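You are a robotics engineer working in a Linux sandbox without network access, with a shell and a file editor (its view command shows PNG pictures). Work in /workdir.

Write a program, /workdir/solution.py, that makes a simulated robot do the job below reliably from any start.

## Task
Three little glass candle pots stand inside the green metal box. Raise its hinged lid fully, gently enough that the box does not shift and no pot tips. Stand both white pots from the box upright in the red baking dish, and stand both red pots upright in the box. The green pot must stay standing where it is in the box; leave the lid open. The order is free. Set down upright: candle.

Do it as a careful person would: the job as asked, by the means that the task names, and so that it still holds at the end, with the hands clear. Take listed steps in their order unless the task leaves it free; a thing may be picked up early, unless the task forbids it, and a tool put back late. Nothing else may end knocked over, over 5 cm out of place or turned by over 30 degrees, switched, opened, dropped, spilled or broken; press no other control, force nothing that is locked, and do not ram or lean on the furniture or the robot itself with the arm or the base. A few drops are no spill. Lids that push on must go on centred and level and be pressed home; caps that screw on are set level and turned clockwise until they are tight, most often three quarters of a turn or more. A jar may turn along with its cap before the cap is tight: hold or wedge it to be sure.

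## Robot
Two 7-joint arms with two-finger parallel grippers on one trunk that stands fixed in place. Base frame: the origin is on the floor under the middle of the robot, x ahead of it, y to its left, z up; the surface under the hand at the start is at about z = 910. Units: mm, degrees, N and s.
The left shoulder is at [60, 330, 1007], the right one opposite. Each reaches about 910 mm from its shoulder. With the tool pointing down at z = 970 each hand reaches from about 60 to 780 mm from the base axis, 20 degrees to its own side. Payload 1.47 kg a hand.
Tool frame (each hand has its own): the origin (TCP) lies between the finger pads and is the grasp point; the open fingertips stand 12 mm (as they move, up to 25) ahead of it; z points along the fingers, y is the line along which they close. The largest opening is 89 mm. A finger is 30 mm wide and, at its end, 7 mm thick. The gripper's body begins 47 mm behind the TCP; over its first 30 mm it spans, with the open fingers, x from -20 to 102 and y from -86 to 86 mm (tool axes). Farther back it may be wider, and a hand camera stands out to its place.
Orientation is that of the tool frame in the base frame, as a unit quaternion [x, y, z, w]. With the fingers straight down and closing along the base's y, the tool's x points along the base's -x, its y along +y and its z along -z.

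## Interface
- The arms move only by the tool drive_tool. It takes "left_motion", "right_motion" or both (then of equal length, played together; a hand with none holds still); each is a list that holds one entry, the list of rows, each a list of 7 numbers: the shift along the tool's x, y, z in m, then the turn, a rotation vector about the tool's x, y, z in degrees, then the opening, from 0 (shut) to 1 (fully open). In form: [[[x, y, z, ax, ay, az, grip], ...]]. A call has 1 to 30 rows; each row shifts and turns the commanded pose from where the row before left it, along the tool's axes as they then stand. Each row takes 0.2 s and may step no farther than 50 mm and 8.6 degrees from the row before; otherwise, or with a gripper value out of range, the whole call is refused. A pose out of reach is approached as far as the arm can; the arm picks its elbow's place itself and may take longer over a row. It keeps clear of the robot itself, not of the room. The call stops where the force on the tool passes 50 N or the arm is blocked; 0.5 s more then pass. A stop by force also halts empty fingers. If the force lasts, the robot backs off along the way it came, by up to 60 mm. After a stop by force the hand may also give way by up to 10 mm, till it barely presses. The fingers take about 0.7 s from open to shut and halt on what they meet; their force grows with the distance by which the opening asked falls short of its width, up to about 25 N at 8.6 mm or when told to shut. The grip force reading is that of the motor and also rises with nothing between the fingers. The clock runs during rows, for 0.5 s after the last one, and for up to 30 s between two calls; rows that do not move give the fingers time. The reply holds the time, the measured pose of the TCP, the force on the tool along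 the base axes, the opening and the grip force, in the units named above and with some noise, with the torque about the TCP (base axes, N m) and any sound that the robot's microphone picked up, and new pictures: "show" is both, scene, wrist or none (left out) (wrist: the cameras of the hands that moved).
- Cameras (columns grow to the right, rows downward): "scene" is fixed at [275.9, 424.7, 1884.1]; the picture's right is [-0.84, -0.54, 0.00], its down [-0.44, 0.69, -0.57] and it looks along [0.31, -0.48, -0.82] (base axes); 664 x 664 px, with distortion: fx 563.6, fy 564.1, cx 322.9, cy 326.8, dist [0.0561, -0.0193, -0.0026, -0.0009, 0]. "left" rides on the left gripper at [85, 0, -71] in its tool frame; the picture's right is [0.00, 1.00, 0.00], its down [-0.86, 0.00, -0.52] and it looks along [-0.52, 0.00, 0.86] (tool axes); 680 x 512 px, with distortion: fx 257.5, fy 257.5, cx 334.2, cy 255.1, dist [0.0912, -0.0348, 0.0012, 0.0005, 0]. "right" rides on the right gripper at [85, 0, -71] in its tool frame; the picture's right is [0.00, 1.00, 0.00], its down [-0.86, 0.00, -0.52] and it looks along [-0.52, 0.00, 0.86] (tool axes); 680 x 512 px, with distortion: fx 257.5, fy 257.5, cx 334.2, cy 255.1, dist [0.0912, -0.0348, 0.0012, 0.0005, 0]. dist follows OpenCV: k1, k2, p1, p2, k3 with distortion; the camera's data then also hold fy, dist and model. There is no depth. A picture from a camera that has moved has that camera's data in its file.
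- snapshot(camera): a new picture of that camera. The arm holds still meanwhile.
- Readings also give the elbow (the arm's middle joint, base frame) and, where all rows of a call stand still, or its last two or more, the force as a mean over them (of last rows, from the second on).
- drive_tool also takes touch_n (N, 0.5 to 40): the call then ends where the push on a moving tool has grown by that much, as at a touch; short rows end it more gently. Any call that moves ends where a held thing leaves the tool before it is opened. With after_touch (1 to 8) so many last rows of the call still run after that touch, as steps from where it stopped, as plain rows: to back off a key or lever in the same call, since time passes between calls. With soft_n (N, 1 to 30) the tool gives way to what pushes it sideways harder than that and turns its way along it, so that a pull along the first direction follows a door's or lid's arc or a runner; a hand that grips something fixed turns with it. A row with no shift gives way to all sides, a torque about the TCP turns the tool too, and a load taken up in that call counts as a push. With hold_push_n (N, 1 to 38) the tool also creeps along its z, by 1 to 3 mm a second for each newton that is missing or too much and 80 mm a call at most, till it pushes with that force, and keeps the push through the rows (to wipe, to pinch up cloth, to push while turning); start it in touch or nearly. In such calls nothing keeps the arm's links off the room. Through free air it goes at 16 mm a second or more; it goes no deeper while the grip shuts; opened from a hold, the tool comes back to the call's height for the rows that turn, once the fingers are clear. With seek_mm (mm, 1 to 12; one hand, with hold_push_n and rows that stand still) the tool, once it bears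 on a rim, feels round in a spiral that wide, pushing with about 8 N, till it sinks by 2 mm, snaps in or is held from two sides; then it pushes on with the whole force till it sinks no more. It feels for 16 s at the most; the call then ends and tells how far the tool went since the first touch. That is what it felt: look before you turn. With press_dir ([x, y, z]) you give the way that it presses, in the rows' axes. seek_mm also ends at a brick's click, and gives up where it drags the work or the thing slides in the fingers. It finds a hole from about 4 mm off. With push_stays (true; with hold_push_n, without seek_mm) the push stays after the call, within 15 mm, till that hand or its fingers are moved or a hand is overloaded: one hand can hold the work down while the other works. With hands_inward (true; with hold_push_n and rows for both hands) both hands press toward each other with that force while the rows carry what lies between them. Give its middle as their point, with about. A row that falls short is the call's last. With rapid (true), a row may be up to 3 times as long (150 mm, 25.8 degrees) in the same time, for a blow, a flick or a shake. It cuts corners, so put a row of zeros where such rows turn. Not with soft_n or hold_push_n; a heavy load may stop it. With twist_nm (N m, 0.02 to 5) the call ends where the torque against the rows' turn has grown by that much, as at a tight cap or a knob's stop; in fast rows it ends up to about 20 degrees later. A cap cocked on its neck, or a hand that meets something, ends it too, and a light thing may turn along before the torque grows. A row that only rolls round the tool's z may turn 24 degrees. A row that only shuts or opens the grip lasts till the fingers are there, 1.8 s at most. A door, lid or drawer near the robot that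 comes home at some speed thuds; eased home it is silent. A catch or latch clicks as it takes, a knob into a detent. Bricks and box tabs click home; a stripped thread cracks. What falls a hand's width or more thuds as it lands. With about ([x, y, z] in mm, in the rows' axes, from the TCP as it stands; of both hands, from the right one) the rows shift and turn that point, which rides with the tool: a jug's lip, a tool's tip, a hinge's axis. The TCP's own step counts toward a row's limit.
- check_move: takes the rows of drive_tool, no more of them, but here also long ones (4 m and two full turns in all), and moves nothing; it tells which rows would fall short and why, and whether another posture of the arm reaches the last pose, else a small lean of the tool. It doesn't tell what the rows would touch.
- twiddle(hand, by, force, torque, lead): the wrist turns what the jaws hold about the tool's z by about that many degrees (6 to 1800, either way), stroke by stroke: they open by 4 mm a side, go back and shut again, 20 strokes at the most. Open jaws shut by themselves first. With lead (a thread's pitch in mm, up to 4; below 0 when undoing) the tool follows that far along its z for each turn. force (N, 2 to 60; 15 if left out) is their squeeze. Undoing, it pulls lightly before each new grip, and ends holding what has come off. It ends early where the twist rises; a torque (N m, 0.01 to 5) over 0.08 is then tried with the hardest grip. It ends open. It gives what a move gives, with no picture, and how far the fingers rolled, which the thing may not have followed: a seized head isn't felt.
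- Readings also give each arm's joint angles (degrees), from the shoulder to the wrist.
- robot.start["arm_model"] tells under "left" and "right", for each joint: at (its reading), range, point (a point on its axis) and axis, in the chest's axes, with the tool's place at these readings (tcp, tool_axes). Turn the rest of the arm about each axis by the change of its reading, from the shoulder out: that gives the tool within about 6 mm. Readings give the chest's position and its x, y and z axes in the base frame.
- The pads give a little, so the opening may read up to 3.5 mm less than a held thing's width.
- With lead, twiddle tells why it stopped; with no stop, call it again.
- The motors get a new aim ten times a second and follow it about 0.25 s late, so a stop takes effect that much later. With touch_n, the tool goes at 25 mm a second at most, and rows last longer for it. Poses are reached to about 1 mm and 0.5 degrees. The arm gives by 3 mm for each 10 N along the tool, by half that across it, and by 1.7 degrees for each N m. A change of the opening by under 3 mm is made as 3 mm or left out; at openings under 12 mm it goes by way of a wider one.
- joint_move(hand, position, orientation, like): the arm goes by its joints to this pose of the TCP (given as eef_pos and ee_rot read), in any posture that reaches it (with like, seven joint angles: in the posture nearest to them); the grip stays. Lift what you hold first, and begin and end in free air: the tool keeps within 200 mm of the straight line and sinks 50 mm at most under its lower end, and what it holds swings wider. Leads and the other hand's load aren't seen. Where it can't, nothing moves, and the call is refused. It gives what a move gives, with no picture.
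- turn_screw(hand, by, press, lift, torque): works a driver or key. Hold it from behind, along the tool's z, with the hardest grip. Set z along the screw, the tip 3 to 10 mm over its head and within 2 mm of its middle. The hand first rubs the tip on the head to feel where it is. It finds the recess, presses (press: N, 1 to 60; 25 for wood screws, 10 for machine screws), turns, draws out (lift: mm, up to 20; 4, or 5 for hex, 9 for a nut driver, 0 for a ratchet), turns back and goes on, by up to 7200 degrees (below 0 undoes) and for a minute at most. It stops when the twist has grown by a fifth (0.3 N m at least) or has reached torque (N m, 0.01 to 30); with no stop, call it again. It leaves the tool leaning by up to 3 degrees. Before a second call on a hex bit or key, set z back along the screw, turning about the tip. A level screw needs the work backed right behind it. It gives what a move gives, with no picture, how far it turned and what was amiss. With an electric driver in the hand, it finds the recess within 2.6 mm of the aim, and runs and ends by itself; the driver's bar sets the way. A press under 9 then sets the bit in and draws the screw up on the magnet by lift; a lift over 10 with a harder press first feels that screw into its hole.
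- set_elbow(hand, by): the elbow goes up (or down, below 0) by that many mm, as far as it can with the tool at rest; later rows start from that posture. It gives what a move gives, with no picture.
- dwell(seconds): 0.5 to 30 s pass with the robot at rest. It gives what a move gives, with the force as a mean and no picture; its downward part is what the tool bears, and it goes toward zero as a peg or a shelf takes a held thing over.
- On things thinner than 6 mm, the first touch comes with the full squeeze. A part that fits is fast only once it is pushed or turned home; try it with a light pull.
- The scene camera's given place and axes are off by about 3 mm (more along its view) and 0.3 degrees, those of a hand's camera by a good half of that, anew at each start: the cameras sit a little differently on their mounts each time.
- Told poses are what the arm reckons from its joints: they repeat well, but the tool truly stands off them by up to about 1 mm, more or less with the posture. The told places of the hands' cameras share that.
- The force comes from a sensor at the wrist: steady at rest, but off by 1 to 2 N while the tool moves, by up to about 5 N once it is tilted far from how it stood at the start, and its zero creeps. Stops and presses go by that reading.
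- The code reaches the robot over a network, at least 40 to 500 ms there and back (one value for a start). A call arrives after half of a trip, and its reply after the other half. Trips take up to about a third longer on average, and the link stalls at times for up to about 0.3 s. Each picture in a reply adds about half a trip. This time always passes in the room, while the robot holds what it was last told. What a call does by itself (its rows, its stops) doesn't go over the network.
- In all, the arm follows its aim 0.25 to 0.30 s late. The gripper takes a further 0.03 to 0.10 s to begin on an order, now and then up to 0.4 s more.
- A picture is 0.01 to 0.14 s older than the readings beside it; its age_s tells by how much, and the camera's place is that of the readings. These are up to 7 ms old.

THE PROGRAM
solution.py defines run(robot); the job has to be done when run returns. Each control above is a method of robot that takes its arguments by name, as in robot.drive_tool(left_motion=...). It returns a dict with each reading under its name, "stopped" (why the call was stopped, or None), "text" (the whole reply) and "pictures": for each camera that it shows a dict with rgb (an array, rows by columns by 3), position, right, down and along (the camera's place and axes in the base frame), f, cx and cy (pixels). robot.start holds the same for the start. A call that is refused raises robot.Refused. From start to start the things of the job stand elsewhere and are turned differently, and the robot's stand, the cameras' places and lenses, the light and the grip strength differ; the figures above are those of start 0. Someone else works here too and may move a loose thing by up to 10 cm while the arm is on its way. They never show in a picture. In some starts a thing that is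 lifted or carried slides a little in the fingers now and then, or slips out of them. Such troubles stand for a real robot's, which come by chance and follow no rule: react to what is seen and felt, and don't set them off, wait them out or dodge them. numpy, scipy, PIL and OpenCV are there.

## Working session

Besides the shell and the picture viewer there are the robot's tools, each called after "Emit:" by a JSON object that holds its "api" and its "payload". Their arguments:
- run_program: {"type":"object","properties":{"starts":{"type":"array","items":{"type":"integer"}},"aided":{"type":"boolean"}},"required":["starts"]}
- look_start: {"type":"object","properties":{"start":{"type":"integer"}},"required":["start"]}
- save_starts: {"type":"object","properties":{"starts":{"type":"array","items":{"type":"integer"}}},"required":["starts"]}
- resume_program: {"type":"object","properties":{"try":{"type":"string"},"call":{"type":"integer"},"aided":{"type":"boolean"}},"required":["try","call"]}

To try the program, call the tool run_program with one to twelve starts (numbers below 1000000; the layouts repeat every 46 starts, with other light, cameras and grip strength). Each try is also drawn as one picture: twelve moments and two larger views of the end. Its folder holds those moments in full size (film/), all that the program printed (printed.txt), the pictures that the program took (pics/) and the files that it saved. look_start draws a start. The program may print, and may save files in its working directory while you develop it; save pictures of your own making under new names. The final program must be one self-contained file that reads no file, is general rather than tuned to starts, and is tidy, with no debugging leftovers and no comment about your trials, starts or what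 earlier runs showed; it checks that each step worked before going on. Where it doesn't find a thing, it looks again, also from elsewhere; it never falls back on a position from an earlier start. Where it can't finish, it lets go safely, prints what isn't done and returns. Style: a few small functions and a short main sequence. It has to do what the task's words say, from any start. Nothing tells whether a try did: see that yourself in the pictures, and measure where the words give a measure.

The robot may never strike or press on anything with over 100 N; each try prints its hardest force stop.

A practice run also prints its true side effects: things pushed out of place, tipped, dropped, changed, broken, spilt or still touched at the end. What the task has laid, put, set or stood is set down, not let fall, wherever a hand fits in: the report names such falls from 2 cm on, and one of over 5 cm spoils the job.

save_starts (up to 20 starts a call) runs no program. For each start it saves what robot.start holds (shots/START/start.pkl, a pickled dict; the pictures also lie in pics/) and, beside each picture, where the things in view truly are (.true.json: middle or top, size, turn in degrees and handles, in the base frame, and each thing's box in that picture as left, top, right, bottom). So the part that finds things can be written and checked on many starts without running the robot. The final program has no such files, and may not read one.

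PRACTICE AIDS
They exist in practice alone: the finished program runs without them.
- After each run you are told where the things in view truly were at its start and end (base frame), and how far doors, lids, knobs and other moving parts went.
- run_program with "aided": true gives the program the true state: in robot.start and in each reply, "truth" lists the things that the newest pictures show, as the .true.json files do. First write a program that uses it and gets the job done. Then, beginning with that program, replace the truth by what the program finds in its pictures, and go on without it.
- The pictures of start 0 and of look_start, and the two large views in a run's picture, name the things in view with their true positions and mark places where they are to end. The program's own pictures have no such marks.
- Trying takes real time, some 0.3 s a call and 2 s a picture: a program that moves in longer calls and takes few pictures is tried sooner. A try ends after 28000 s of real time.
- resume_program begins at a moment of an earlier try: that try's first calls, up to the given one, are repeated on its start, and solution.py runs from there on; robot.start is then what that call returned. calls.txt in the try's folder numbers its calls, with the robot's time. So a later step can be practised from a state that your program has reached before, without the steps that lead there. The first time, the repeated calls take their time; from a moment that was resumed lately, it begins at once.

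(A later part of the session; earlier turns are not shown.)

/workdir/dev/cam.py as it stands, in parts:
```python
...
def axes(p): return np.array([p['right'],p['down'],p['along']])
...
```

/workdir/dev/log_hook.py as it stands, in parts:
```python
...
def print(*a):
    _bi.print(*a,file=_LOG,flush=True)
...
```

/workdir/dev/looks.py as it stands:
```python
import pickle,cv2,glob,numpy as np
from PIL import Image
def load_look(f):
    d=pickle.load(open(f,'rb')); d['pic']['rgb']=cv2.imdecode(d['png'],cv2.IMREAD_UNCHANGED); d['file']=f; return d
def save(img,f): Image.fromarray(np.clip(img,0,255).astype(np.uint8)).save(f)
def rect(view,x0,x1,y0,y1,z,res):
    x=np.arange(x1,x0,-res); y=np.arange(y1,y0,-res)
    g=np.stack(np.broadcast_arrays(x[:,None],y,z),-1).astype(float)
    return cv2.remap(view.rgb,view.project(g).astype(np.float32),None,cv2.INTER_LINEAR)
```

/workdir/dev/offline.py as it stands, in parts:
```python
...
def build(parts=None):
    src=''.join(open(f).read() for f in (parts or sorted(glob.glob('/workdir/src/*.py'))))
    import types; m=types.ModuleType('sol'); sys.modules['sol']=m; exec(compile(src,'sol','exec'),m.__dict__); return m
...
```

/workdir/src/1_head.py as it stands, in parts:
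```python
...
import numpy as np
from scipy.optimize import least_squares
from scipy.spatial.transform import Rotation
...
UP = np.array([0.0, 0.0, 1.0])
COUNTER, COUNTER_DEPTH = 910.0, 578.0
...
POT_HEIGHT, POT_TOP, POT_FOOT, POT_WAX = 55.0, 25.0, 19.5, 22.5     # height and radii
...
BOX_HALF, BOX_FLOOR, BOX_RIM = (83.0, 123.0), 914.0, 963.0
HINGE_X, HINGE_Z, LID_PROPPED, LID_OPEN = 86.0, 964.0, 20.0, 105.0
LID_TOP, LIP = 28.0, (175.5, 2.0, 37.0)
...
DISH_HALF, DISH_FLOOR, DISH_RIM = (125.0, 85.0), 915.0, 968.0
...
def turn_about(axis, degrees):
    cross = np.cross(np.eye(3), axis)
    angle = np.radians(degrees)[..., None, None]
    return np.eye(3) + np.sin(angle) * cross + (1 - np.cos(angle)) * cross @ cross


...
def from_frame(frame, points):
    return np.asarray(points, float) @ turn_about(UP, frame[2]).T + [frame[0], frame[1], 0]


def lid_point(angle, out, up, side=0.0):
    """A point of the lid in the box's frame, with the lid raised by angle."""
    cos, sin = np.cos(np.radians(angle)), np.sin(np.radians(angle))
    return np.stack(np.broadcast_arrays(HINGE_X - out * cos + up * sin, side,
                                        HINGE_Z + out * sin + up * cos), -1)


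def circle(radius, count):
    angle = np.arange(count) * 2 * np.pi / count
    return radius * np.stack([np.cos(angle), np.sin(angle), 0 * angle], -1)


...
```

```bash
cd /workdir && cat > src/4_vision.py <<'E'


# ---------------------------------------------------------------- pictures

class View:
    """A hand camera's picture without its distortion, with maps of its colours and of where the hand is not."""

    def __init__(self, picture, place, axes, holding=False):
        self.axes = np.array([picture["right"], picture["down"], picture["along"]], float)
        self.eye = np.array(picture["position"], float)
        self.lens = np.array([[picture["f"], 0, picture["cx"]], [0, picture.get("fy", picture["f"]), picture["cy"]], [0, 0, 1]])
        rgb = cv2.GaussianBlur(np.asarray(picture["rgb"], np.float32), (0, 0), 0.6)
        self.shape = rgb.shape[:2]
        lookup = cv2.initUndistortRectifyMap(self.lens, np.array(picture.get("dist", np.zeros(5))), None, self.lens,
                                             self.shape[::-1], cv2.CV_32FC1)
        rgb = cv2.remap(rgb, *lookup, cv2.INTER_LINEAR)
        low = rgb.min(-1)
        self.rgb = rgb * 200 / np.median(rgb[low > np.percentile(low, 80)], axis=0)
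        red, green, blue = np.moveaxis(self.rgb, -1, 0)
        self.low = self.rgb.min(-1)
        self.red = np.clip((red - green - 1.5 * np.maximum(green - blue, 0)) / (red + 25) / 0.5, 0, 1)
        self.green = np.clip((green - np.maximum(red, blue) - 2) / (green + 15) / 0.3, 0, 1)
        self.tinted = np.maximum(self.red, self.green)
        hand = [np.array(list(product((-20, 34), (-60, 60), (-60, -47))))]
        hand += [np.vstack([circle(34, 12) + back * UP for back in (-32, 40)])] * holding
        black = cv2.dilate(cv2.erode(np.uint8((self.rgb.max(-1) < 70) & (self.tinted < 0.4)), np.ones((5, 5))), np.ones((8, 8)))
        self.clear = (1 - self.paint([part @ axes.T + place for part in hand])) * (1 - black)

    def project(self, points):
        local = (points - self.eye) @ self.axes.T
        return local @ self.lens[:2].T / np.maximum(local[..., 2:], 1)

    def sample(self, image, points):
        """The image's values where a table of points is seen, 0 outside it."""
        return cv2.remap(np.float32(image), np.float32(self.project(points)), None, cv2.INTER_LINEAR)

    def paint(self, parts):
        """The share of each pixel that is covered by convex parts, each given by points on it."""
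        mask = np.zeros(self.shape, np.uint8)
        for points in parts:
            corners = np.int32(16 * np.clip(self.project(points), -3000, 3000))
            cv2.fillConvexPoly(mask, cv2.convexHull(corners), 255, cv2.LINE_AA, 4)
        return mask * np.float32(1 / 255)


def grid(xs, ys, z):
    return np.stack(np.broadcast_arrays(xs[:, None], ys, z), -1)


def rounded(half, corner, z):
    arc = circle(corner, 16) @ turn_about(UP, 11.25)
    return arc + np.sign(arc) * (half[X] - corner, half[Y] - corner, 0) + z * UP


def box_parts(x, y, yaw, lid):
    tray = np.vstack([rounded((76.5, 117), 8, COUNTER), rounded((83.5, 124), 8, BOX_RIM)])
    edge = np.vstack([rounded((83.5, 124), 8, 0), rounded((82, 122.5), 9, 22), rounded((78, 118.5), 9, LID_TOP)])
    return [from_frame((x, y, yaw), part) for part in (tray, lid_point(lid, HINGE_X - edge[:, X], edge[:, Z], edge[:, Y]))]


def dish_parts(x, y, yaw):
    parts = rounded(DISH_HALF, 30, DISH_RIM), rounded((150, 34), 3, DISH_RIM), np.vstack(
        [rounded(DISH_HALF, 30, DISH_RIM), rounded((112, 72), 25, COUNTER)])
    return [from_frame((x, y, yaw), part) for part in parts]


def fit_shape(views, maps, parts, guesses, steps, sure=None):
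    """The numbers for which the parts best cover a colour, and the share of them that shows it.

    Only the first sure parts lose by covering something else."""
    gains = [(2 * image - 1) * view.clear for view, image in zip(views, maps)]
    gains = [(np.maximum(gain, 0), np.maximum(-gain, 0)) for gain in gains]

    def tally(numbers):
        shape, totals = parts(*numbers), np.zeros(2)
        for view, (good, bad) in zip(views, gains):
            mask = view.paint(shape)
            totals += np.vdot(mask, good), np.vdot(view.paint(shape[:sure]) if sure else mask, bad)
        return totals

    def loss(numbers):
        return tally(numbers) @ (-1, 1)

    best = np.array(min(guesses, key=loss), float)
    for scale in (1, 0.2):
        simplex = best + scale * np.vstack([0 * best, np.diag(steps)])
        best = minimize(loss, best, method="Nelder-Mead", options=dict(initial_simplex=simplex, xatol=0.3, fatol=np.inf)).x
    good, bad = tally(best)
    return best, good / (good + bad + 300)


def find_wall(views):
    """The back wall's x, from the counter's front edge, where the dark floor ends."""
    x = np.arange(220.0, 620.0, 2.0)
    strips = [view.sample(view.low * view.clear, grid(x, view.eye[Y] + np.arange(-350, 350, 5), COUNTER)) for view in views]
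    level = np.percentile(np.hstack(strips), 80, axis=1)
    return x[np.cumsum(level - 0.55 * np.median(level[x > 520])).argmin()] + COUNTER_DEPTH


def find_box(views):
    guesses = product(range(450, 850, 60), range(-300, 350, 60), [0], (0, LID_OPEN))
    return fit_shape(views, [view.green for view in views], box_parts, guesses, (30, 30, 8, 5))


def find_dish(views):
    guesses = product(range(400, 850, 60), range(-460, 150, 60), (0, 60, 120))
    return fit_shape(views, [view.red for view in views], dish_parts, guesses, (30, 30, 25), sure=2)


def fit_top(view, middle):
    """The middle and the radius of a pale disc that lies level near a point, and the share of its edge that fits."""
    rays, radii = circle(1, 48), np.arange(15.0, 33.0, 0.5)
    for _ in range(2):
        points = middle + rays[:, None] * radii[:, None]
        drop = -np.diff(view.sample(view.low, points), axis=1)
        clear = view.sample(view.clear, points)[:, :-8].min(1) > 0.9
        edge = (middle + rays * (radii[drop.argmax(1), None] + 0.25))[clear, :2]
        if len(edge) < 16:
            return middle, 0.0, 0.0
        fit = least_squares(lambda c: np.linalg.norm(edge - c[:2], axis=1) - c[2], [*middle[:2], 23.5], loss="cauchy")
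        middle = np.r_[fit.x[:2], middle[Z]]
    return middle, fit.x[2], np.mean(np.abs(fit.fun) < 1.5)


def find_tops(view, xs, ys, z=BOX_FLOOR + POT_HEIGHT - 1):
    """(score, middle, radius) of the pale discs with a coloured surround, on a grid of 2 mm."""
    points = grid(xs, ys, z)
    clear, tinted = view.sample(view.clear, points), np.minimum(1.7 * view.sample(view.tinted, points), 1)
    radius = np.hypot(*np.ogrid[-28:29:2, -28:29:2])
    disc, ring = np.float32(radius < 18), np.float32(np.abs(radius - 26) < 1.5)

    def mean(image, kernel):
        return cv2.filter2D(image * clear, -1, kernel / kernel.sum(), borderType=cv2.BORDER_CONSTANT)

    pale = np.clip(view.sample(view.low, points) / 70, 0, 1) * (1 - tinted)
    score = mean(cv2.dilate(tinted, np.ones((5, 5))), ring) * np.clip(mean(4 * pale - 3, disc), 0, 1)
    tops = []
    for i, j in zip(*np.nonzero((score > 0.3) & (score == cv2.dilate(score, np.ones((21, 21)))))):
        middle, size, fits = fit_top(view, points[i, j])
        tops.append((score[i, j], fits, middle, size))
    return tops
E
sed -i 's/from scipy.optimize import least_squares/from scipy.optimize import least_squares, minimize/' src/1_head.py
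cat >> dev/looks.py <<'E'
def view_of(S,d,holding=None):
    from scipy.spatial.transform import Rotation
    r=d['readings']; c=d['cam']
    if holding is None: holding='set_down' in d['tag']
    return S.View(d['pic'],np.array(r[c+'_eef_pos']),Rotation.from_quat(r[c+'_ee_rot']).as_matrix(),holding)
def truth_of(T):
    o=dict(pots=[])
    for t in T:
        if t['name']=='cash box lid':
            yaw=np.degrees(np.arctan2(-t['axis'][0],t['axis'][1])); o['box']=np.array([t['pivot'][0]-86*np.cos(np.radians(yaw)),t['pivot'][1]-86*np.sin(np.radians(yaw)),yaw,t['now']])
        if t['name']=='dish': o['dish']=np.array([*t['top'][:2],t['yaw']])
        if t['name']=='votive candle' and not any(np.linalg.norm(np.array(t['centre'])-p[:3])<5 for p in o['pots']): o['pots'].append(np.array([*t['centre'],t['tilt']]))
    return o
def surveys(pattern):
    for d in sorted(glob.glob(f'/workdir/runs/{pattern}')):
        L=[load_look(f) for f in sorted(glob.glob(d+'/look*.pkl'))]
        for a,b in zip(L,L[1:]):
            if 'survey' in a['tag'] and 'survey' in b['tag'] and a['cam']=='left' and b['cam']=='right': yield a,b
E
cat > dev/p1.py <<'E'
import sys; sys.path.insert(0,'dev')
from offline import *; from looks import *
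S=build(); np.set_printoptions(precision=1,suppress=True,linewidth=200)
last=None
for pat in sys.argv[1:]:
  for a,b in surveys(pat):
    T=truth_of(a['truth']+b['truth']); key=(a['file'].split('/')[-2],T['box'][3]>50,len(T['pots']))
    if key==last: continue
    last=key; t0=time.time(); V=[view_of(S,a),view_of(S,b)]
    bx,q=S.find_box(V); d,qd=S.find_dish(V); e=d-T['dish']; e[2]=(e[2]+90)%180-90
    print(a['file'][14:-4],'wall',S.find_wall(V),'box',bx-T['box'],f'{q:.2f}','dish',e,f'{qd:.2f}',f'{time.time()-t0:.1f}s')
    for v in V:
        o=''
        for s,f,m,r in S.find_tops(v,np.arange(300,1000,2.),np.arange(-520,560,2.)):
            p=min(T['pots'],key=lambda p:np.linalg.norm(p[:2]-m[:2])); o+=f' | {s:.2f} {f:.2f} r{r:.1f} '+(f'{m[:2]-p[:2]}' if np.linalg.norm(p[:2]-m[:2])<12 else f'FALSE{m[:2]}')
        print('    ',len(T['pots']),o)
E
OMP_NUM_THREADS=1 python dev/p1.py '026*' '025_start1[48]' '020*'
```

```text
026_start18/look001 wall 874.0 box [1.2 4.8 0.3 0.1] 0.96 dish [1.7 0.2 0.2] 0.98 0.6s
     2  | 0.32 0.44 r27.9 FALSE[436.2 181.7] | 0.37 0.31 r23.7 FALSE[447.5 116.4] | 0.31 0.35 r27.1 FALSE[448.2 276. ] | 0.34 0.35 r23.9 FALSE[492.6  16.8] | 0.34 0.29 r21.6 FALSE[529.5  21.7] | 0.34 0.50 r25.8 FALSE[605.3  17.9] | 0.32 0.38 r21.8 FALSE[614.8 329.2] | 0.32 0.44 r28.6 FALSE[644.8 365.5] | 0.82 1.00 r21.5 [0.9 1.5] | 0.33 0.44 r28.2 FALSE[670.9  73.8] | 0.32 0.31 r22.4 FALSE[665.6 130.8] | 0.33 0.44 r17.9 FALSE[661.1 213.2] | 0.33 0.40 r22.4 FALSE[665.4 254.9] | 0.32 0.40 r23.4 FALSE[ 671.3 -217.8] | 0.40 0.33 r24.3 FALSE[ 683.4 -295. ] | 0.33 0.40 r21.7 FALSE[700.6 395.4] | 0.32 0.35 r23.0 FALSE[748.8 346.3] | 0.67 0.98 r21.5 [0.8 1.7]
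     2  | 0.43 0.52 r26.6 FALSE[ 402.7 -152.8] | 0.33 0.33 r24.7 FALSE[438.6 -94.4] | 0.44 0.48 r22.0 FALSE[493.9 -81.1] | 0.34 0.40 r19.7 FALSE[ 587.9 -117.3] | 0.41 0.38 r23.8 FALSE[ 592.8 -377. ] | 0.34 0.38 r23.1 FALSE[ 639.3 -174.2] | 0.33 0.46 r27.7 FALSE[638.2  12.7] | 0.33 0.38 r19.8 FALSE[ 653.3 -358.6] | 0.33 0.42 r26.6 FALSE[662.5  64.7] | 0.33 0.29 r20.2 FALSE[ 654.9 -198.2] | 0.32 0.38 r27.3 FALSE[669.5 176.8] | 0.33 0.33 r23.2 FALSE[666.6 221.2] | 0.33 0.38 r28.0 FALSE[671.9 134.2] | 0.41 0.35 r21.6 FALSE[ 680.9 -304.1] | 0.31 0.39 r27.1 FALSE[701.  313.4] | 0.37 0.86 r25.0 [-0.4  6.4] | 0.33 0.31 r23.3 FALSE[782.8 295.5]
026_start18/look006 wall 874.0 box [ 2.1  4.4 -0.3 -1. ] 0.91 dish [2.  0.3 0.1] 0.98 0.6s
     5  | 0.33 0.40 r25.5 FALSE[446.3 164.7] | 0.32 0.45 r24.0 FALSE[448.6 257. ] | 0.34 0.42 r25.9 FALSE[444.6 112.2] | 0.33 0.34 r26.2 FALSE[442.1 194.3] | 0.34 0.42 r23.4 FALSE[515.3  39.1] | 0.99 1.00 r25.5 [2.4 0.7] | 1.00 0.96 r22.5 [1.7 0.7] | 1.00 1.00 r25.2 [2.3 1.4] | 0.33 0.42 r23.7 FALSE[562.6  38.1] | 0.46 0.44 r27.4 FALSE[625.9  33.6] | 0.72 1.00 r21.5 [0.9 1.4] | 0.34 0.29 r27.1 FALSE[659.1  -2. ] | 0.34 0.42 r19.9 FALSE[666.7 316.4] | 0.32 0.35 r23.5 FALSE[ 672.6 -219.8] | 0.38 0.40 r26.2 FALSE[ 685.6 -295.3] | 0.35 0.33 r23.2 FALSE[721.7 302.5] | 0.31 0.42 r22.4 FALSE[748.1 347.6] | 0.34 0.38 r25.8 FALSE[752.  299.8] | 0.62 1.00 r21.4 [0.6 1.7] | 0.34 0.35 r21.7 FALSE[ 769.6 -117.4] | 0.33 0.53 r27.7 FALSE[788.4 295.1] | 0.33 0.38 r20.2 FALSE[ 833.3 -187.9] | 0.33 0.54 r25.9 FALSE[840.7 285.5] | 0.33 0.35 r22.4 FALSE[870.3 272.4] | 0.31 0.40 r24.5 FALSE[915.5 -64.8] | 0.34 0.33 r23.3 FALSE[915.2  99.8] | 0.33 0.44 r22.5 FALSE[915.5 166.5] | 0.32 0.52 r22.5 FALSE[916.3 215. ] | 0.33 0.38 r23.5 FALSE[914.6   9.4] | 0.32 0.50 r20.7 FALSE[916.4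  45.5]
     5  | 0.43 0.33 r22.4 FALSE[ 408.5 -151.2] | 0.34 0.31 r26.3 FALSE[437.1 -95. ] | 0.43 0.40 r22.4 FALSE[494.3 -81.3] | 0.82 1.00 r26.1 [3.4 7.3] | 0.69 0.93 r24.3 [1.6 9.7] | 0.34 0.29 r26.3 FALSE[ 593.3 -122.2] | 0.40 0.38 r23.9 FALSE[ 592.6 -376. ] | 0.34 0.46 r22.0 FALSE[ 638.7 -173.7] | 0.43 0.44 r21.2 FALSE[655.7  42.3] | 0.33 0.46 r18.5 FALSE[ 653.3 -197.8] | 0.34 0.33 r20.6 FALSE[ 663.5 -348.5] | 0.43 0.42 r28.4 FALSE[ 687.4 -306.9] | 0.33 0.29 r22.6 FALSE[707.1  85.1] | 0.33 0.48 r27.4 FALSE[768.6 160.8] | 0.33 0.38 r29.0 FALSE[794.3 192.7] | 0.34 0.45 r21.6 FALSE[839.7 267.2]
026_start20/look001 wall 970.0 box [ 2.   2.1  0.6 -4.5] 0.94 dish [ 1.  -2.1  0.2] 0.97 0.5s
     2  | 0.55 0.44 r20.0 FALSE[608.4 -85.3] | 0.33 0.38 r24.1 FALSE[ 659.1 -110.5] | 0.65 0.98 r21.3 [-3.4  3.5] | 0.32 0.29 r25.1 FALSE[ 703.9 -109.6] | 0.31 0.35 r25.8 FALSE[724.3 387.4] | 0.61 1.00 r21.3 [-3.3  1.3] | 0.32 0.42 r23.0 FALSE[ 766.3 -110.8] | 0.32 0.42 r16.9 FALSE[789.7 189.4] | 0.32 0.46 r27.4 FALSE[824.6 -70.4] | 0.33 0.31 r23.1 FALSE[820.4 -32.2] | 0.33 0.42 r25.1 FALSE[823.4  22.8] | 0.33 0.44 r27.8 FALSE[824.4 111.5]
     2  | 0.30 0.36 r23.4 FALSE[413.7   4.5] | 0.43 0.40 r25.0 FALSE[464.1  61.3] | 0.33 0.42 r20.8 FALSE[530.2  77.9] | 0.34 0.48 r28.2 FALSE[ 563.7 -235.6] | 0.38 0.42 r19.7 FALSE[573.2  50.9] | 0.33 0.31 r22.4 FALSE[596.2 148.7] | 0.34 0.42 r27.2 FALSE[603.4 188.9] | 0.55 0.46 r22.3 FALSE[ 614.2 -131.8] | 0.48 0.48 r21.2 FALSE[646.6 222.4] | 0.32 0.35 r23.2 FALSE[ 665.8 -129.6] | 0.66 0.96 r22.1 [ 0.3 -5.5] | 0.61 0.31 r21.7 FALSE[733.1 222.4] | 0.34 0.35 r24.1 FALSE[765.5 335.1] | 0.33 0.25 r25.4 FALSE[ 767.3 -114.4] | 0.32 0.35 r22.3 FALSE[782.4 221.6] | 0.33 0.40 r24.6 FALSE[827.3   0.9] | 0.33 0.50 r26.9 FALSE[829.9  57.6] | 0.32 0.33 r23.0 FALSE[824.8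 150.3]
026_start20/look006 wall 970.0 box [3.2 0.3 0.  2.3] 0.86 dish [ 1.  -2.9  0.2] 0.97 0.5s
     5  | 0.30 0.45 r21.8 FALSE[420.2  49.8] | 0.33 0.38 r26.6 FALSE[ 612.3 -132.1] | 0.48 0.33 r24.0 FALSE[616.2 -79.3] | 0.30 0.38 r26.1 FALSE[659.5 239.9] | 0.32 0.40 r24.0 FALSE[680.1 -83.1] | 0.31 0.50 r26.4 FALSE[687.9 321.4] | 0.65 1.00 r21.5 [-3.3  3.8] | 0.96 1.00 r25.4 [-1.1  3.4] | 1.00 1.00 r22.8 [-0.8  3.7] | 0.31 0.40 r26.1 FALSE[719.  389.5] | 0.33 0.44 r24.7 FALSE[738.7 -84.7] | 0.98 0.90 r25.5 [-1.9  4.2] | 0.61 1.00 r21.3 [-3.7  1.3] | 0.45 0.35 r26.0 FALSE[777.2 -85.4] | 0.37 0.29 r23.2 FALSE[783.2 201.6] | 0.31 0.42 r22.3 FALSE[843.9 178. ] | 0.33 0.42 r20.6 FALSE[938.2 142.5] | 0.33 0.33 r23.2 FALSE[963.7 133.7]
     5  | 0.43 0.44 r24.5 FALSE[463.9  60. ] | 0.33 0.31 r24.4 FALSE[526.2  75.6] | 0.35 0.31 r27.2 FALSE[ 564.1 -233.9] | 0.40 0.36 r22.2 FALSE[572.2  54.2] | 0.33 0.29 r22.0 FALSE[592.8 131.9] | 0.56 0.56 r22.0 FALSE[ 614.2 -131.8] | 0.48 0.48 r27.9 FALSE[630.1 188.7] | 0.34 0.31 r23.4 FALSE[646.5 226.1] | 0.33 0.46 r23.7 FALSE[ 669.4 -131.8] | 0.62 0.92 r21.6 [ 0.5 -6.9] | 0.82 0.98 r25.6 [2.9 0.3] | 0.91 1.00 r22.5 [3.2 0.2] | 0.63 0.31 r26.5 FALSE[718.4 188. ] | 0.84 0.98 r25.6 [3.  0.1] | 0.35 0.49 r29.2 FALSE[780.5 357.9] | 0.47 0.33 r28.1 FALSE[777.3 191.7] | 0.41 0.33 r22.9 FALSE[799.1 -91.3] | 0.33 0.29 r20.7 FALSE[828.  245.8] | 0.31 0.48 r27.0 FALSE[838.5 -89.8] | 0.32 0.41 r28.5 FALSE[960.4 -11.6]
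026_start21/look001 wall 922.0 box [-0.1  2.1 -0.1 -0.5] 0.96 dish [-2.2  2.2  0.6] 0.98 0.6s
     2  | 0.33 0.44 r26.6 FALSE[396.3 -15.1] | 0.36 0.27 r21.6 FALSE[408.6  56.7] | 0.35 0.40 r21.7 FALSE[408.5 -56.2] | 0.35 0.42 r24.2 FALSE[419.4 160.6] | 0.74 1.00 r21.9 [2.3 0.9] | 0.31 0.46 r24.8 FALSE[618.9 120.5] | 0.52 0.29 r28.9 FALSE[ 617.3 -167. ] | 0.33 0.44 r18.5 FALSE[ 619.4 -113.5] | 0.33 0.38 r20.3 FALSE[620.4 -72.1] | 0.32 0.40 r24.4 FALSE[625. -23.] | 0.33 0.40 r24.4 FALSE[625.   24.4] | 0.33 0.33 r24.2 FALSE[625.3  71.9] | 0.66 1.00 r21.3 [0.3 0.5]
     2  | 0.33 0.40 r28.4 FALSE[390.9  20.5] | 0.37 0.33 r23.6 FALSE[404.1 -48.3] | 0.37 0.40 r20.7 FALSE[413.4  64.1] | 0.59 0.46 r21.9 FALSE[ 411.4 -140.2] | 0.31 0.40 r21.0 FALSE[ 558.2 -340.3] | 0.34 0.46 r24.2 FALSE[563.2 178.6] | 0.51 0.31 r24.7 FALSE[ 602.1 -144. ] | 0.44 0.42 r26.0 FALSE[ 618.4 -177.9] | 0.33 0.29 r23.8 FALSE[621.2  -5.8] | 0.33 0.35 r26.5 FALSE[623.9  59.3] | 0.34 0.42 r25.4 FALSE[622.2 112.3] | 0.33 0.35 r23.5 FALSE[620.4 -30.6] | 0.43 0.44 r21.1 FALSE[ 620.4 -289.3] | 0.33 0.42 r28.3 FALSE[ 645.5 -222.4] | 0.35 0.35 r23.0 FALSE[677.3 251.2]
026_start21/look006 wall 922.0 box [ 1.3  1.9  0.4 -0.2] 0.90 dish [-2.   1.9  0.7] 0.98 0.5s
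     5  | 0.34 0.44 r18.5 FALSE[413.9 -19.7] | 0.33 0.42 r18.8 FALSE[413.7  20.2] | 0.33 0.35 r18.7 FALSE[413.2  73.2] | 0.36 0.35 r24.2 FALSE[419.2 160.4] | 0.71 1.00 r21.9 [2.3 0.6] | 0.96 1.00 r26.0 [ 3.2 -3.7] | 1.00 0.98 r23.2 [ 3.2 -3. ] | 0.96 0.98 r25.7 [ 3.5 -2.1] | 0.52 0.38 r17.9 FALSE[ 592.8 -135.3] | 0.45 0.52 r20.9 FALSE[604.9 141.2] | 0.59 0.52 r18.8 FALSE[ 609.1 -176.4] | 0.54 0.29 r22.8 FALSE[ 646.8 -252.9] | 0.34 0.29 r21.8 FALSE[655.3 118.7] | 0.71 1.00 r21.2 [0.6 0.6] | 0.34 0.50 r27.2 FALSE[ 666.4 -311. ] | 0.34 0.29 r22.6 FALSE[701.2  70.3] | 0.34 0.46 r29.2 FALSE[738.7  50.6] | 0.34 0.38 r22.6 FALSE[757.9  24.4] | 0.34 0.38 r22.5 FALSE[808.2 -22.8] | 0.32 0.50 r18.4 FALSE[ 839.2 -114. ] | 0.32 0.46 r23.1 FALSE[ 836.1 -339.5] | 0.31 0.46 r18.5 FALSE[ 831.8 -302.6] | 0.33 0.31 r22.9 FALSE[ 837.4 -257.8] | 0.31 0.44 r22.8 FALSE[ 837.  -213.2] | 0.33 0.29 r22.2 FALSE[ 841.8 -162.8]
     5  | 0.34 0.50 r19.3 FALSE[409.5 -79.7] | 0.33 0.44 r19.1 FALSE[409.  -27.5] | 0.34 0.25 r21.7 FALSE[413.8  26.3] | 0.33 0.33 r18.3 FALSE[410.2  57.4] | 0.60 0.42 r21.1 FALSE[ 413.7 -142.3] | 0.36 0.34 r27.5 FALSE[486.6 145.9] | 0.86 0.94 r25.2 [0.1 6.1] | 0.88 1.00 r25.4 [-0.8  5.1] | 0.95 1.00 r22.1 [-0.5  5.7] | 0.33 0.48 r28.4 FALSE[519.7 149.3] | 0.31 0.27 r25.5 FALSE[ 567.  -342.6] | 0.51 0.38 r24.1 FALSE[579.7 146.5] | 0.60 0.46 r26.3 FALSE[ 606.6 -142. ] | 0.37 0.44 r23.9 FALSE[603.4 193.8] | 0.44 0.40 r26.9 FALSE[ 617.  -174.8] | 0.43 0.37 r22.8 FALSE[ 620.  -292.9] | 0.33 0.42 r25.2 FALSE[ 646.5 -248. ] | 0.35 0.46 r23.5 FALSE[675.7 -96.8] | 0.35 0.31 r23.8 FALSE[724.6 -46.4] | 0.34 0.42 r23.1 FALSE[765.5 -10.6] | 0.35 0.31 r25.4 FALSE[793.7  17.1] | 0.31 0.27 r20.7 FALSE[835.3 248.9] | 0.32 0.46 r23.2 FALSE[842.  297.3] | 0.31 0.53 r22.5 FALSE[841.8 340.6]
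026_start5/look001 wall 874.0 box [ 1.1 -0.4 -0.3 -1.6] 0.96 dish [ 2.5  0.4 -0. ] 0.97 0.6s
     2  | 0.32 0.48 r21.7 FALSE[ 441.1 -136.2] | 0.37 0.33 r24.8 FALSE[440.7 -90.6] | 0.32 0.27 r24.2 FALSE[443.7 -18.9] | 0.34 0.48 r26.9 FALSE[642.2  22.4] | 0.33 0.52 r18.4 FALSE[650.2 -17.7] | 0.35 0.36 r24.1 FALSE[ 655.7 -297.5] | 0.31 0.29 r22.8 FALSE[ 660.7 -205. ] | 0.32 0.35 r23.5 FALSE[ 661.4 -161.5] | 0.33 0.38 r21.5 FALSE[ 663.5 -113.4] | 0.32 0.48 r17.6 FALSE[660.3 -61.3] | 0.32 0.33 r22.8 FALSE[708.3 260.2] | 0.58 1.00 r21.8 [-1.  -0.4]
     2  | 0.34 0.29 r29.1 FALSE[ 324.1 -360.3] | 0.45 0.33 r21.8 FALSE[ 362.7 -309.5] | 0.44 0.38 r18.1 FALSE[ 371.  -418.8] | 0.42 0.40 r22.8 FALSE[ 444.9 -262.3] | 0.32 0.38 r21.7 FALSE[ 443.5 -124.6] | 0.34 0.44 r29.3 FALSE[ 445.7 -175. ] | 0.33 0.38 r20.1 FALSE[453.1 -73.8] | 0.33 0.40 r25.7 FALSE[446.7 -27.1] | 0.33 0.52 r19.0 FALSE[518.7  26.7] | 0.30 0.27 r22.3 FALSE[ 519.2 -466.8] | 0.33 0.50 r18.4 FALSE[557.9  26.9] | 0.31 0.21 r22.9 FALSE[ 562.2 -462.4] | 0.33 0.38 r22.7 FALSE[607.4  30.3] | 0.51 0.40 r26.3 FALSE[ 644.6 -275.4] | 0.43 0.29 r21.7 FALSE[ 649.7 -302.5] | 0.43 0.40 r27.7 FALSE[ 658.7 -417.6] | 0.33 0.50 r28.2 FALSE[ 670.6 -211.2] | 0.33 0.38 r24.0 FALSE[ 666.8 -171.6] | 0.33 0.42 r23.9 FALSE[ 666.3 -122. ] | 0.32 0.29 r23.7 FALSE[666.7 -76. ] | 0.32 0.40 r18.3 FALSE[661.1 -47.5] | 0.32 0.44 r27.1 FALSE[ 680.9 -358.9] | 0.34 0.42 r23.0 FALSE[691.8 248.9] | 0.50 0.90 r21.8 [-1.5 -7.4] | 0.33 0.46 r28.3 FALSE[777.7 226.6]
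026_start5/look008 wall 874.0 box [ 2.3 -2.8 -0.1 -0.2] 0.91 dish [3.  0.2 0.5] 0.98 0.6s
     5  | 0.32 0.33 r26.7 FALSE[443.4 -69.9] | 0.32 0.27 r24.3 FALSE[445.1 -19.4] | 0.34 0.34 r28.4 FALSE[ 439.  -118.7] | 0.32 0.44 r27.5 FALSE[443.    9.6] | 1.00 0.85 r23.5 [ 1.6 -4. ] | 0.88 0.98 r25.5 [ 1.6 -2.7] | 0.71 0.97 r25.7 [ 1.1 -4. ] | 0.52 0.50 r24.5 FALSE[ 622.4 -273.3] | 0.46 0.33 r25.1 FALSE[646.   12.5] | 0.34 0.40 r20.4 FALSE[702.  -32.4] | 0.32 0.33 r22.9 FALSE[706.1 260.9] | 0.34 0.33 r21.9 FALSE[730.4 -65.3] | 0.59 1.00 r21.6 [-1.2  0.1] | 0.33 0.25 r25.3 FALSE[ 763.9 -103.5] | 0.33 0.42 r18.3 FALSE[ 799.2 -155.3] | 0.34 0.33 r18.3 FALSE[ 831.9 -196.2]
     5  | 0.32 0.37 r23.0 FALSE[ 339.  -385.6] | 0.44 0.38 r20.6 FALSE[ 366.3 -331.8] | 0.45 0.55 r17.9 FALSE[ 369.9 -437.5] | 0.34 0.37 r27.7 FALSE[ 438.3 -492.4] | 0.33 0.29 r24.0 FALSE[ 445.4 -149.2] | 0.33 0.31 r26.1 FALSE[446.4 -48. ] | 0.50 0.44 r19.5 FALSE[ 466.6 -280.3] | 0.32 0.44 r29.6 FALSE[509.1  10.1] | 0.33 0.42 r28.2 FALSE[ 503.6 -493.6] | 0.32 0.31 r24.9 FALSE[ 547.3 -488.9] | 0.89 1.00 r25.5 [3.3 1.2] | 0.93 1.00 r25.8 [2.6 0.6] | 0.99 1.00 r22.6 [2.8 1. ] | 0.32 0.52 r29.3 FALSE[572.4  10.2] | 0.50 0.33 r28.3 FALSE[ 628.9 -278.5] | 0.47 0.44 r28.1 FALSE[621.8  12.3] | 0.43 0.48 r19.7 FALSE[ 650.  -325.6] | 0.43 0.33 r22.3 FALSE[ 653.7 -433.5] | 0.32 0.60 r25.4 FALSE[ 680.1 -360.3] | 0.34 0.29 r20.9 FALSE[677.7  65.2] | 0.34 0.40 r25.1 FALSE[691.2 251.7] | 0.33 0.40 r26.2 FALSE[ 697.5 -260.7] | 0.34 0.42 r23.9 FALSE[723.2 131.8] | 0.33 0.46 r23.9 FALSE[ 750.3 -237. ] | 0.33 0.25 r21.7 FALSE[745.5 157. ] | 0.49 0.88 r21.6 [-1.2 -7. ] | 0.33 0.29 r20.6 FALSE[767.5 226.3] | 0.33 0.48 r28.9 FALSE[764.2 193.8] | 0.32 0.35 r24.2 FALSE[834.  274.3] | 0.34 0.40 r20.4 FALSE[ 836.9 -206.9] | 0.32 0.48 r23.7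 FALSE[ 912.8 -113.7] | 0.32 0.23 r25.3 FALSE[914.3 -64.7] | 0.36 0.35 r23.6 FALSE[913.7  -5.8] | 0.33 0.44 r30.6 FALSE[922.   50.8]
025_start14/look001 wall 968.0 box [-0.8  0.3 -0.7 -0.2] 0.95 dish [-1.8 -0.3 -0.1] 0.98 0.6s
     2  | 0.31 0.33 r22.2 FALSE[550.9 130. ] | 0.80 1.00 r21.8 [-2.3 -1.9] | 0.35 0.46 r30.1 FALSE[618.6  72.8] | 0.34 0.33 r25.6 FALSE[624.1 -39.3] | 0.32 0.29 r23.4 FALSE[ 764.9 -360.2] | 0.56 0.40 r23.3 FALSE[ 771.9 -123.4] | 0.32 0.33 r27.0 FALSE[774. 346.] | 0.40 0.40 r25.3 FALSE[ 798.4 -155.5] | 0.63 1.00 r21.5 [-0.6 -2.6] | 0.32 0.35 r28.1 FALSE[809.  204.2] | 0.32 0.25 r23.8 FALSE[ 810.3 -124.8] | 0.32 0.38 r27.1 FALSE[849.5 182.8] | 0.34 0.38 r26.3 FALSE[ 847.8 -198.3] | 0.41 0.47 r29.0 FALSE[ 852.8 -273.7] | 0.32 0.60 r26.9 FALSE[874.6 -84.1] | 0.32 0.42 r27.6 FALSE[869.7 -17.8] | 0.32 0.46 r23.5 FALSE[873.5  61.9] | 0.32 0.31 r26.6 FALSE[874.6  95.7]
     2  | 0.32 0.40 r28.1 FALSE[ 527.7 -331.7] | 0.32 0.52 r28.0 FALSE[ 531.9 -272.7] | 0.34 0.52 r22.4 FALSE[552.8 107.5] | 0.33 0.30 r25.3 FALSE[ 582.  -376.4] | 0.33 0.27 r22.0 FALSE[ 593.1 -198.1] | 0.71 0.96 r21.9 [0.3 2.1] | 0.37 0.34 r19.1 FALSE[629.7  88.9] | 0.34 0.38 r26.9 FALSE[ 624.3 -178.1] | 0.41 0.50 r18.0 FALSE[641.3 150.3] | 0.34 0.35 r26.6 FALSE[651.5 198.6] | 0.33 0.33 r26.7 FALSE[ 669.2 -397.2] | 0.34 0.27 r21.7 FALSE[ 719.5 -371.5] | 0.36 0.40 r24.5 FALSE[ 704.1 -148.7] | 0.35 0.31 r26.1 FALSE[718.8 236.4] | 0.34 0.42 r23.2 FALSE[742.2 345.6] | 0.47 0.32 r24.6 FALSE[ 754.  -129.6] | 0.34 0.44 r19.3 FALSE[769.4 227.2] | 0.34 0.33 r21.6 FALSE[ 770.5 -349.5] | 0.42 0.33 r24.5 FALSE[ 810.9 -158.4] | 0.57 0.83 r21.7 [0.9 3.4] | 0.34 0.35 r26.9 FALSE[820.6 314.2] | 0.33 0.23 r26.7 FALSE[ 818.3 -104.6] | 0.32 0.31 r26.5 FALSE[826.  230.1] | 0.37 0.29 r26.0 FALSE[ 856.4 -270.8]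 | 0.34 0.41 r28.6 FALSE[ 857.7 -206.2] | 0.32 0.42 r25.6 FALSE[873.7  62.9] | 0.32 0.35 r24.6 FALSE[876.3 -20.6] | 0.32 0.44 r24.1 FALSE[876.1  11.4] | 0.32 0.38 r24.4 FALSE[876.  104.1] | 0.32 0.35 r24.2 FALSE[876.5 156.3]
025_start14/look014 wall 968.0 box [ 2.4 -0.4 -0.5 -7.1] 0.86 dish [-1.6 -0.7 -0.2] 0.98 0.6s
     5  | 0.32 0.44 r28.5 FALSE[621.8  65.9] | 0.34 0.27 r23.4 FALSE[642.2 -64. ] | 0.30 0.44 r21.7 FALSE[643.9 250.2] | 0.30 0.40 r26.3 FALSE[673.7 323.3] | 0.73 0.98 r21.7 [-1.6 -2. ] | 0.84 1.00 r25.9 [ 0.  -7.7] | 0.32 0.45 r27.4 FALSE[ 734.2 -377.9] | 1.00 0.98 r22.8 [ 0.9 -7.2] | 0.86 0.98 r25.6 [ 1.1 -6.1] | 0.41 0.38 r24.1 FALSE[772.6 -98.6] | 0.34 0.38 r28.4 FALSE[ 777.  -121.4] | 0.32 0.38 r27.3 FALSE[ 770.  -365.1] | 0.32 0.52 r24.6 FALSE[784.1 345.8] | 0.30 0.40 r26.8 FALSE[767.9 430.5] | 0.41 0.38 r24.8 FALSE[ 798.6 -158.2] | 0.60 0.98 r21.8 [-0.8 -2.5] | 0.44 0.42 r20.1 FALSE[828.3 -94.3] | 0.37 0.62 r29.1 FALSE[840.1 193.4] | 0.42 0.58 r29.6 FALSE[ 855.  -273.9] | 0.34 0.43 r28.2 FALSE[ 857.9 -212.9]
     5  | 0.32 0.44 r27.8 FALSE[ 529.1 -333.1] | 0.30 0.27 r27.1 FALSE[ 534.4 -272.4] | 0.33 0.27 r20.5 FALSE[ 590.3 -204.2] | 0.34 0.31 r22.4 FALSE[ 586.2 -379.2] | 0.34 0.50 r28.3 FALSE[ 619.2 -180.1] | 0.31 0.27 r25.5 FALSE[622.6 -80.6] | 0.30 0.56 r29.1 FALSE[619.5 -27.1] | 0.34 0.28 r24.8 FALSE[629.3 243.2] | 0.38 0.33 r21.6 FALSE[643.5 153.8] | 0.34 0.42 r19.7 FALSE[ 672.2 -389.7] | 0.30 0.31 r21.9 FALSE[ 670.3 -129.5] | 0.62 0.93 r21.7 [1.1 2.9] | 0.60 0.35 r22.1 FALSE[694.6 190.6] | 0.81 0.92 r25.7 [3.6 5.1] | 0.34 0.29 r22.8 FALSE[ 714.7 -373.5] | 0.35 0.31 r25.7 FALSE[718.2 232.5] | 0.34 0.58 r28.6 FALSE[738.6 350.4] | 0.34 0.35 r24.4 FALSE[ 741.7 -367.9] | 0.82 0.85 r26.1 [4.  6.9] | 0.97 0.98 r23.3 [3.5 6.1] | 0.45 0.44 r18.6 FALSE[ 768.5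 -133.2] | 0.34 0.38 r24.6 FALSE[ 783.6 -345.6] | 0.32 0.42 r26.1 FALSE[784.7 196.8] | 0.43 0.38 r25.4 FALSE[ 813.5 -161.7] | 0.33 0.52 r17.6 FALSE[ 806.4 -106.4] | 0.51 0.78 r21.8 [0.7 1.6] | 0.34 0.37 r29.0 FALSE[831.3 326.9] | 0.46 0.44 r25.5 FALSE[823.3 196.3] | 0.40 0.38 r28.5 FALSE[848.1 -93.4] | 0.34 0.38 r26.3 FALSE[ 856.8 -205. ] | 0.38 0.26 r23.9 FALSE[ 851.8 -269.2] | 0.30 0.43 r19.5 FALSE[942.  -51.8]
025_start18/look001 wall 874.0 box [1.2 4.8 0.3 0.1] 0.96 dish [1.7 0.2 0.2] 0.98 0.6s
     2  | 0.32 0.44 r27.9 FALSE[436.2 181.7] | 0.37 0.31 r23.7 FALSE[447.5 116.4] | 0.31 0.35 r27.1 FALSE[448.2 276. ] | 0.34 0.35 r23.9 FALSE[492.6  16.8] | 0.34 0.29 r21.6 FALSE[529.5  21.7] | 0.34 0.50 r25.8 FALSE[605.3  17.9] | 0.32 0.38 r21.8 FALSE[614.8 329.2] | 0.32 0.44 r28.6 FALSE[644.8 365.5] | 0.82 1.00 r21.5 [0.9 1.5] | 0.33 0.44 r28.2 FALSE[670.9  73.8] | 0.32 0.31 r22.4 FALSE[665.6 130.8] | 0.33 0.44 r17.9 FALSE[661.1 213.2] | 0.33 0.40 r22.4 FALSE[665.4 254.9] | 0.32 0.40 r23.4 FALSE[ 671.3 -217.8] | 0.40 0.33 r24.3 FALSE[ 683.4 -295. ] | 0.33 0.40 r21.7 FALSE[700.6 395.4] | 0.32 0.35 r23.0 FALSE[748.8 346.3] | 0.67 0.98 r21.5 [0.8 1.7]
     2  | 0.43 0.52 r26.6 FALSE[ 402.7 -152.8] | 0.33 0.33 r24.7 FALSE[438.6 -94.4] | 0.44 0.48 r22.0 FALSE[493.9 -81.1] | 0.34 0.40 r19.7 FALSE[ 587.9 -117.3] | 0.41 0.38 r23.8 FALSE[ 592.8 -377. ] | 0.34 0.38 r23.1 FALSE[ 639.3 -174.2] | 0.33 0.46 r27.7 FALSE[638.2  12.7] | 0.33 0.38 r19.8 FALSE[ 653.3 -358.6] | 0.33 0.42 r26.6 FALSE[662.5  64.7] | 0.33 0.29 r20.2 FALSE[ 654.9 -198.2] | 0.32 0.38 r27.3 FALSE[669.5 176.8] | 0.33 0.33 r23.2 FALSE[666.6 221.2] | 0.33 0.38 r28.0 FALSE[671.9 134.2] | 0.41 0.35 r21.6 FALSE[ 680.9 -304.1] | 0.31 0.39 r27.1 FALSE[701.  313.4] | 0.37 0.86 r25.0 [-0.4  6.4] | 0.33 0.31 r23.3 FALSE[782.8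 295.5]
025_start18/look011 wall 874.0 box [ 2.3  3.7 -0.4 -1.5] 0.91 dish [1.6 0.2 0.1] 0.98 0.5s
     5  | 0.34 0.27 r23.8 FALSE[445.6 161.4] | 0.32 0.47 r22.4 FALSE[455.2 208.8] | 0.34 0.42 r22.9 FALSE[498.7  70. ] | 0.34 0.46 r20.1 FALSE[536.3  67.1] | 0.99 1.00 r25.3 [2.2 1.3] | 1.00 0.96 r22.9 [2.7 0.9] | 1.00 1.00 r25.2 [2.9 2.1] | 0.34 0.29 r17.7 FALSE[580.6  63.4] | 0.46 0.38 r25.7 FALSE[610.6  52.5] | 0.34 0.42 r26.8 FALSE[640.   17.8] | 0.70 1.00 r21.6 [1.  1.7] | 0.35 0.33 r26.5 FALSE[669.2 336. ] | 0.32 0.31 r20.7 FALSE[ 669.  -210.5] | 0.39 0.33 r23.4 FALSE[ 681.9 -292.9] | 0.33 0.35 r23.1 FALSE[701.9 328.2] | 0.31 0.35 r22.6 FALSE[748.6 348.6] | 0.35 0.29 r21.4 FALSE[ 763.7 -117.1] | 0.34 0.33 r20.0 FALSE[776.4 304.7] | 0.62 1.00 r21.4 [0.6 1.8] | 0.32 0.33 r23.5 FALSE[ 810.1 -177.2] | 0.34 0.27 r27.2 FALSE[866.2 292.4] | 0.33 0.48 r27.3 FALSE[915.7 -59.2] | 0.33 0.40 r21.1 FALSE[918.8 -20.1] | 0.33 0.48 r26.8 FALSE[931.7  18.6] | 0.36 0.31 r23.1 FALSE[931.6  92.4] | 0.31 0.46 r29.1 FALSE[943.6 137.1]
     5  | 0.43 0.33 r23.4 FALSE[ 407.6 -152. ] | 0.33 0.35 r26.3 FALSE[441.2 -90.4] | 0.31 0.48 r26.2 FALSE[440.4  63.5] | 0.44 0.40 r25.0 FALSE[496.1 -78.6] | 0.30 0.38 r25.0 FALSE[528.4   2.1] | 0.81 0.92 r26.0 [2.6 7.6] | 0.50 0.96 r24.9 [2.  9.5] | 0.34 0.38 r22.5 FALSE[ 588.4 -113.6] | 0.40 0.35 r26.3 FALSE[ 593.3 -379.6] | 0.35 0.35 r22.8 FALSE[ 639.3 -173.5] | 0.41 0.40 r26.6 FALSE[638.6  47.3] | 0.33 0.42 r19.0 FALSE[ 654.4 -357.4] | 0.33 0.46 r25.5 FALSE[ 680.6 -217.5] | 0.42 0.38 r26.0 FALSE[ 679.2 -313.1] | 0.34 0.33 r23.6 FALSE[702.  106.5] | 0.33 0.53 r25.0 FALSE[772.8 199.6] | 0.33 0.47 r19.9 FALSE[838.5 304.4]
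020_start2/look001 wall 968.0 box [ 0.   3.  -0.2 -2.8] 0.95 dish [ 0.5  1.  -0.4] 0.98 0.6s
     2  | 0.33 0.48 r23.9 FALSE[490.5  21.4] | 0.32 0.31 r22.1 FALSE[493.6 110.5] | 0.34 0.46 r25.6 FALSE[490.3 -68.9] | 0.41 0.38 r25.2 FALSE[ 501.7 -121.9] | 0.72 1.00 r21.4 [-3.6  1.3] | 0.34 0.42 r23.2 FALSE[ 595.3 -161.5] | 0.36 0.48 r25.2 FALSE[ 644.7 -159.6] | 0.31 0.54 r27.1 FALSE[683.8 155. ] | 0.33 0.52 r25.9 FALSE[ 683.8 -250.4] | 0.39 0.50 r22.8 FALSE[ 692.8 -301.4] | 0.33 0.25 r24.5 FALSE[712.2 -46. ] | 0.32 0.31 r24.6 FALSE[ 715.1 -101. ] | 0.32 0.33 r20.3 FALSE[712.2  18.4] | 0.33 0.40 r18.7 FALSE[731.3 136.8] | 0.32 0.35 r21.3 FALSE[780.5 202.8] | 0.62 1.00 r21.0 [-7.9  4.8]
     2  | 0.45 0.39 r24.7 FALSE[ 428.2 -204.9] | 0.35 0.29 r19.8 FALSE[ 450.3 -384.6] | 0.32 0.33 r25.4 FALSE[ 493.7 -409.3] | 0.32 0.40 r25.6 FALSE[492.6 -26.1] | 0.32 0.40 r24.9 FALSE[491.5  21.7] | 0.31 0.46 r27.4 FALSE[ 495.4 -121.4] | 0.31 0.42 r26.8 FALSE[492.5 -66.7] | 0.34 0.42 r26.7 FALSE[493.8  53.2] | 0.33 0.31 r22.8 FALSE[498.8  87.6] | 0.32 0.42 r21.7 FALSE[506.3 137.5] | 0.35 0.38 r27.5 FALSE[ 520.4 -185.1] | 0.35 0.35 r26.9 FALSE[ 547.5 -435. ] | 0.30 0.40 r22.4 FALSE[ 545.7 -163. ] | 0.34 0.31 r25.4 FALSE[ 573.5 -210.6] | 0.33 0.42 r20.2 FALSE[573.7 165.8] | 0.33 0.21 r21.8 FALSE[622.2 165.7] | 0.34 0.40 r22.4 FALSE[ 646.9 -243.8] | 0.33 0.42 r21.5 FALSE[646.4 165.7] | 0.44 0.44 r21.7 FALSE[ 651.6 -426.8] | 0.32 0.35 r27.4 FALSE[ 677.9 -157.5] | 0.34 0.27 r23.3 FALSE[ 698.8 -380.2] | 0.42 0.33 r22.2 FALSE[ 697.5 -321.4] | 0.32 0.42 r23.4 FALSE[720.2 -69.1] | 0.32 0.38 r21.7 FALSE[719.9 -21.5] | 0.49 0.27 r22.4 FALSE[713.5  61.6] | 0.62 0.46 r21.6 FALSE[719.4 115.7] | 0.66 1.00 r21.5 [-2.1 -3.2] | 0.33 0.42 r21.5 FALSE[787.6  83.6]
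020_start2/look013 wall 966.0 box [0.  0.  0.2 0.7] 0.90 dish [ 0.4  1.  -0.4] 0.98 0.6s
     5  | 0.32 0.52 r26.5 FALSE[501.3 -31.1] | 0.33 0.31 r22.7 FALSE[503.4  66.5] | 0.31 0.46 r26.4 FALSE[500.1 112.7] | 0.35 0.40 r27.5 FALSE[496.5  21.6] | 0.34 0.40 r23.0 FALSE[507.4 -94.4] | 0.36 0.40 r24.8 FALSE[ 544.  -138.2] | 0.71 1.00 r21.3 [-3.4  2.5] | 0.33 0.44 r28.3 FALSE[ 572.1 -138.2] | 0.76 1.00 r21.6 [-3.4  1.2] | 0.90 1.00 r25.4 [-3.3  2.5] | 0.90 0.98 r25.4 [-3.3  3.9] | 1.00 0.96 r22.9 [-3.4  3.1] | 0.34 0.27 r24.8 FALSE[ 630.  -136.2] | 0.33 0.48 r25.2 FALSE[ 683.9 -252.3] | 0.47 0.40 r24.2 FALSE[ 685.9 -135.4] | 0.39 0.27 r22.6 FALSE[ 689.7 -302.6] | 0.39 0.44 r18.3 FALSE[694.1 144.6] | 0.31 0.40 r22.5 FALSE[783.7 116.3] | 0.35 0.31 r20.0 FALSE[ 813.1 -287.6] | 0.33 0.33 r25.1 FALSE[ 847.2 -336.9] | 0.33 0.35 r20.7 FALSE[871.3  68.4] | 0.33 0.35 r26.8 FALSE[ 886.5 -390.7] | 0.34 0.46 r24.8 FALSE[952.7  28.9]
     5  | 0.45 0.35 r25.2 FALSE[ 428.1 -203.9] | 0.34 0.31 r21.6 FALSE[ 453.7 -384.3] | 0.32 0.45 r27.1 FALSE[491.3 173.3] | 0.31 0.40 r24.9 FALSE[ 496.7 -409.7] | 0.31 0.52 r27.7 FALSE[ 504.5 -121.9] | 0.31 0.42 r26.2 FALSE[504.1 -67.5] | 0.33 0.33 r26.2 FALSE[501.  -24.1] | 0.38 0.46 r22.3 FALSE[514.1 117. ] | 0.35 0.29 r25.1 FALSE[ 520.5 -187.1] | 0.35 0.33 r23.3 FALSE[ 531.7 -428.6] | 0.55 0.38 r21.3 FALSE[564.  136.7] | 0.34 0.42 r26.8 FALSE[ 557.3 -441.5] | 0.31 0.38 r24.2 FALSE[ 555.6 -162.8] | 0.35 0.35 r26.2 FALSE[581.5 176.5] | 0.35 0.31 r26.7 FALSE[ 577.5 -210.8] | 0.30 0.50 r21.9 FALSE[ 601.5 -163.9] | 0.87 0.96 r25.2 [1.7 1.2] | 0.86 0.96 r25.1 [0.8 1.6] | 0.96 1.00 r22.2 [1.4 1.6] | 0.33 0.46 r28.0 FALSE[621.6 144.1] | 0.34 0.27 r26.0 FALSE[ 627.7 -233.7] | 0.43 0.44 r25.5 FALSE[ 652.4 -431.4] | 0.34 0.42 r25.6 FALSE[ 650.5 -242.7] | 0.47 0.44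 r26.0 FALSE[687.8 142.9] | 0.34 0.35 r21.8 FALSE[ 695.7 -382.8] | 0.41 0.27 r21.5 FALSE[ 697.1 -321.5] | 0.40 0.35 r23.6 FALSE[ 710.6 -142.8] | 0.34 0.35 r23.0 FALSE[737.9 200.2] | 0.34 0.42 r27.0 FALSE[771.6 248.8] | 0.34 0.46 r22.3 FALSE[ 786.2 -116.9] | 0.34 0.35 r26.5 FALSE[797.8 280. ] | 0.34 0.40 r25.2 FALSE[817.7 304.4] | 0.35 0.42 r17.0 FALSE[851.9 -76.8] | 0.34 0.48 r29.7 FALSE[841.8 339.8] | 0.33 0.46 r26.1 FALSE[871.8 371.8] | 0.32 0.42 r18.8 FALSE[918.3 416.2] | 0.34 0.42 r26.3 FALSE[926.7 -49.5] | 0.34 0.40 r27.3 FALSE[953.9 -35.3]
```

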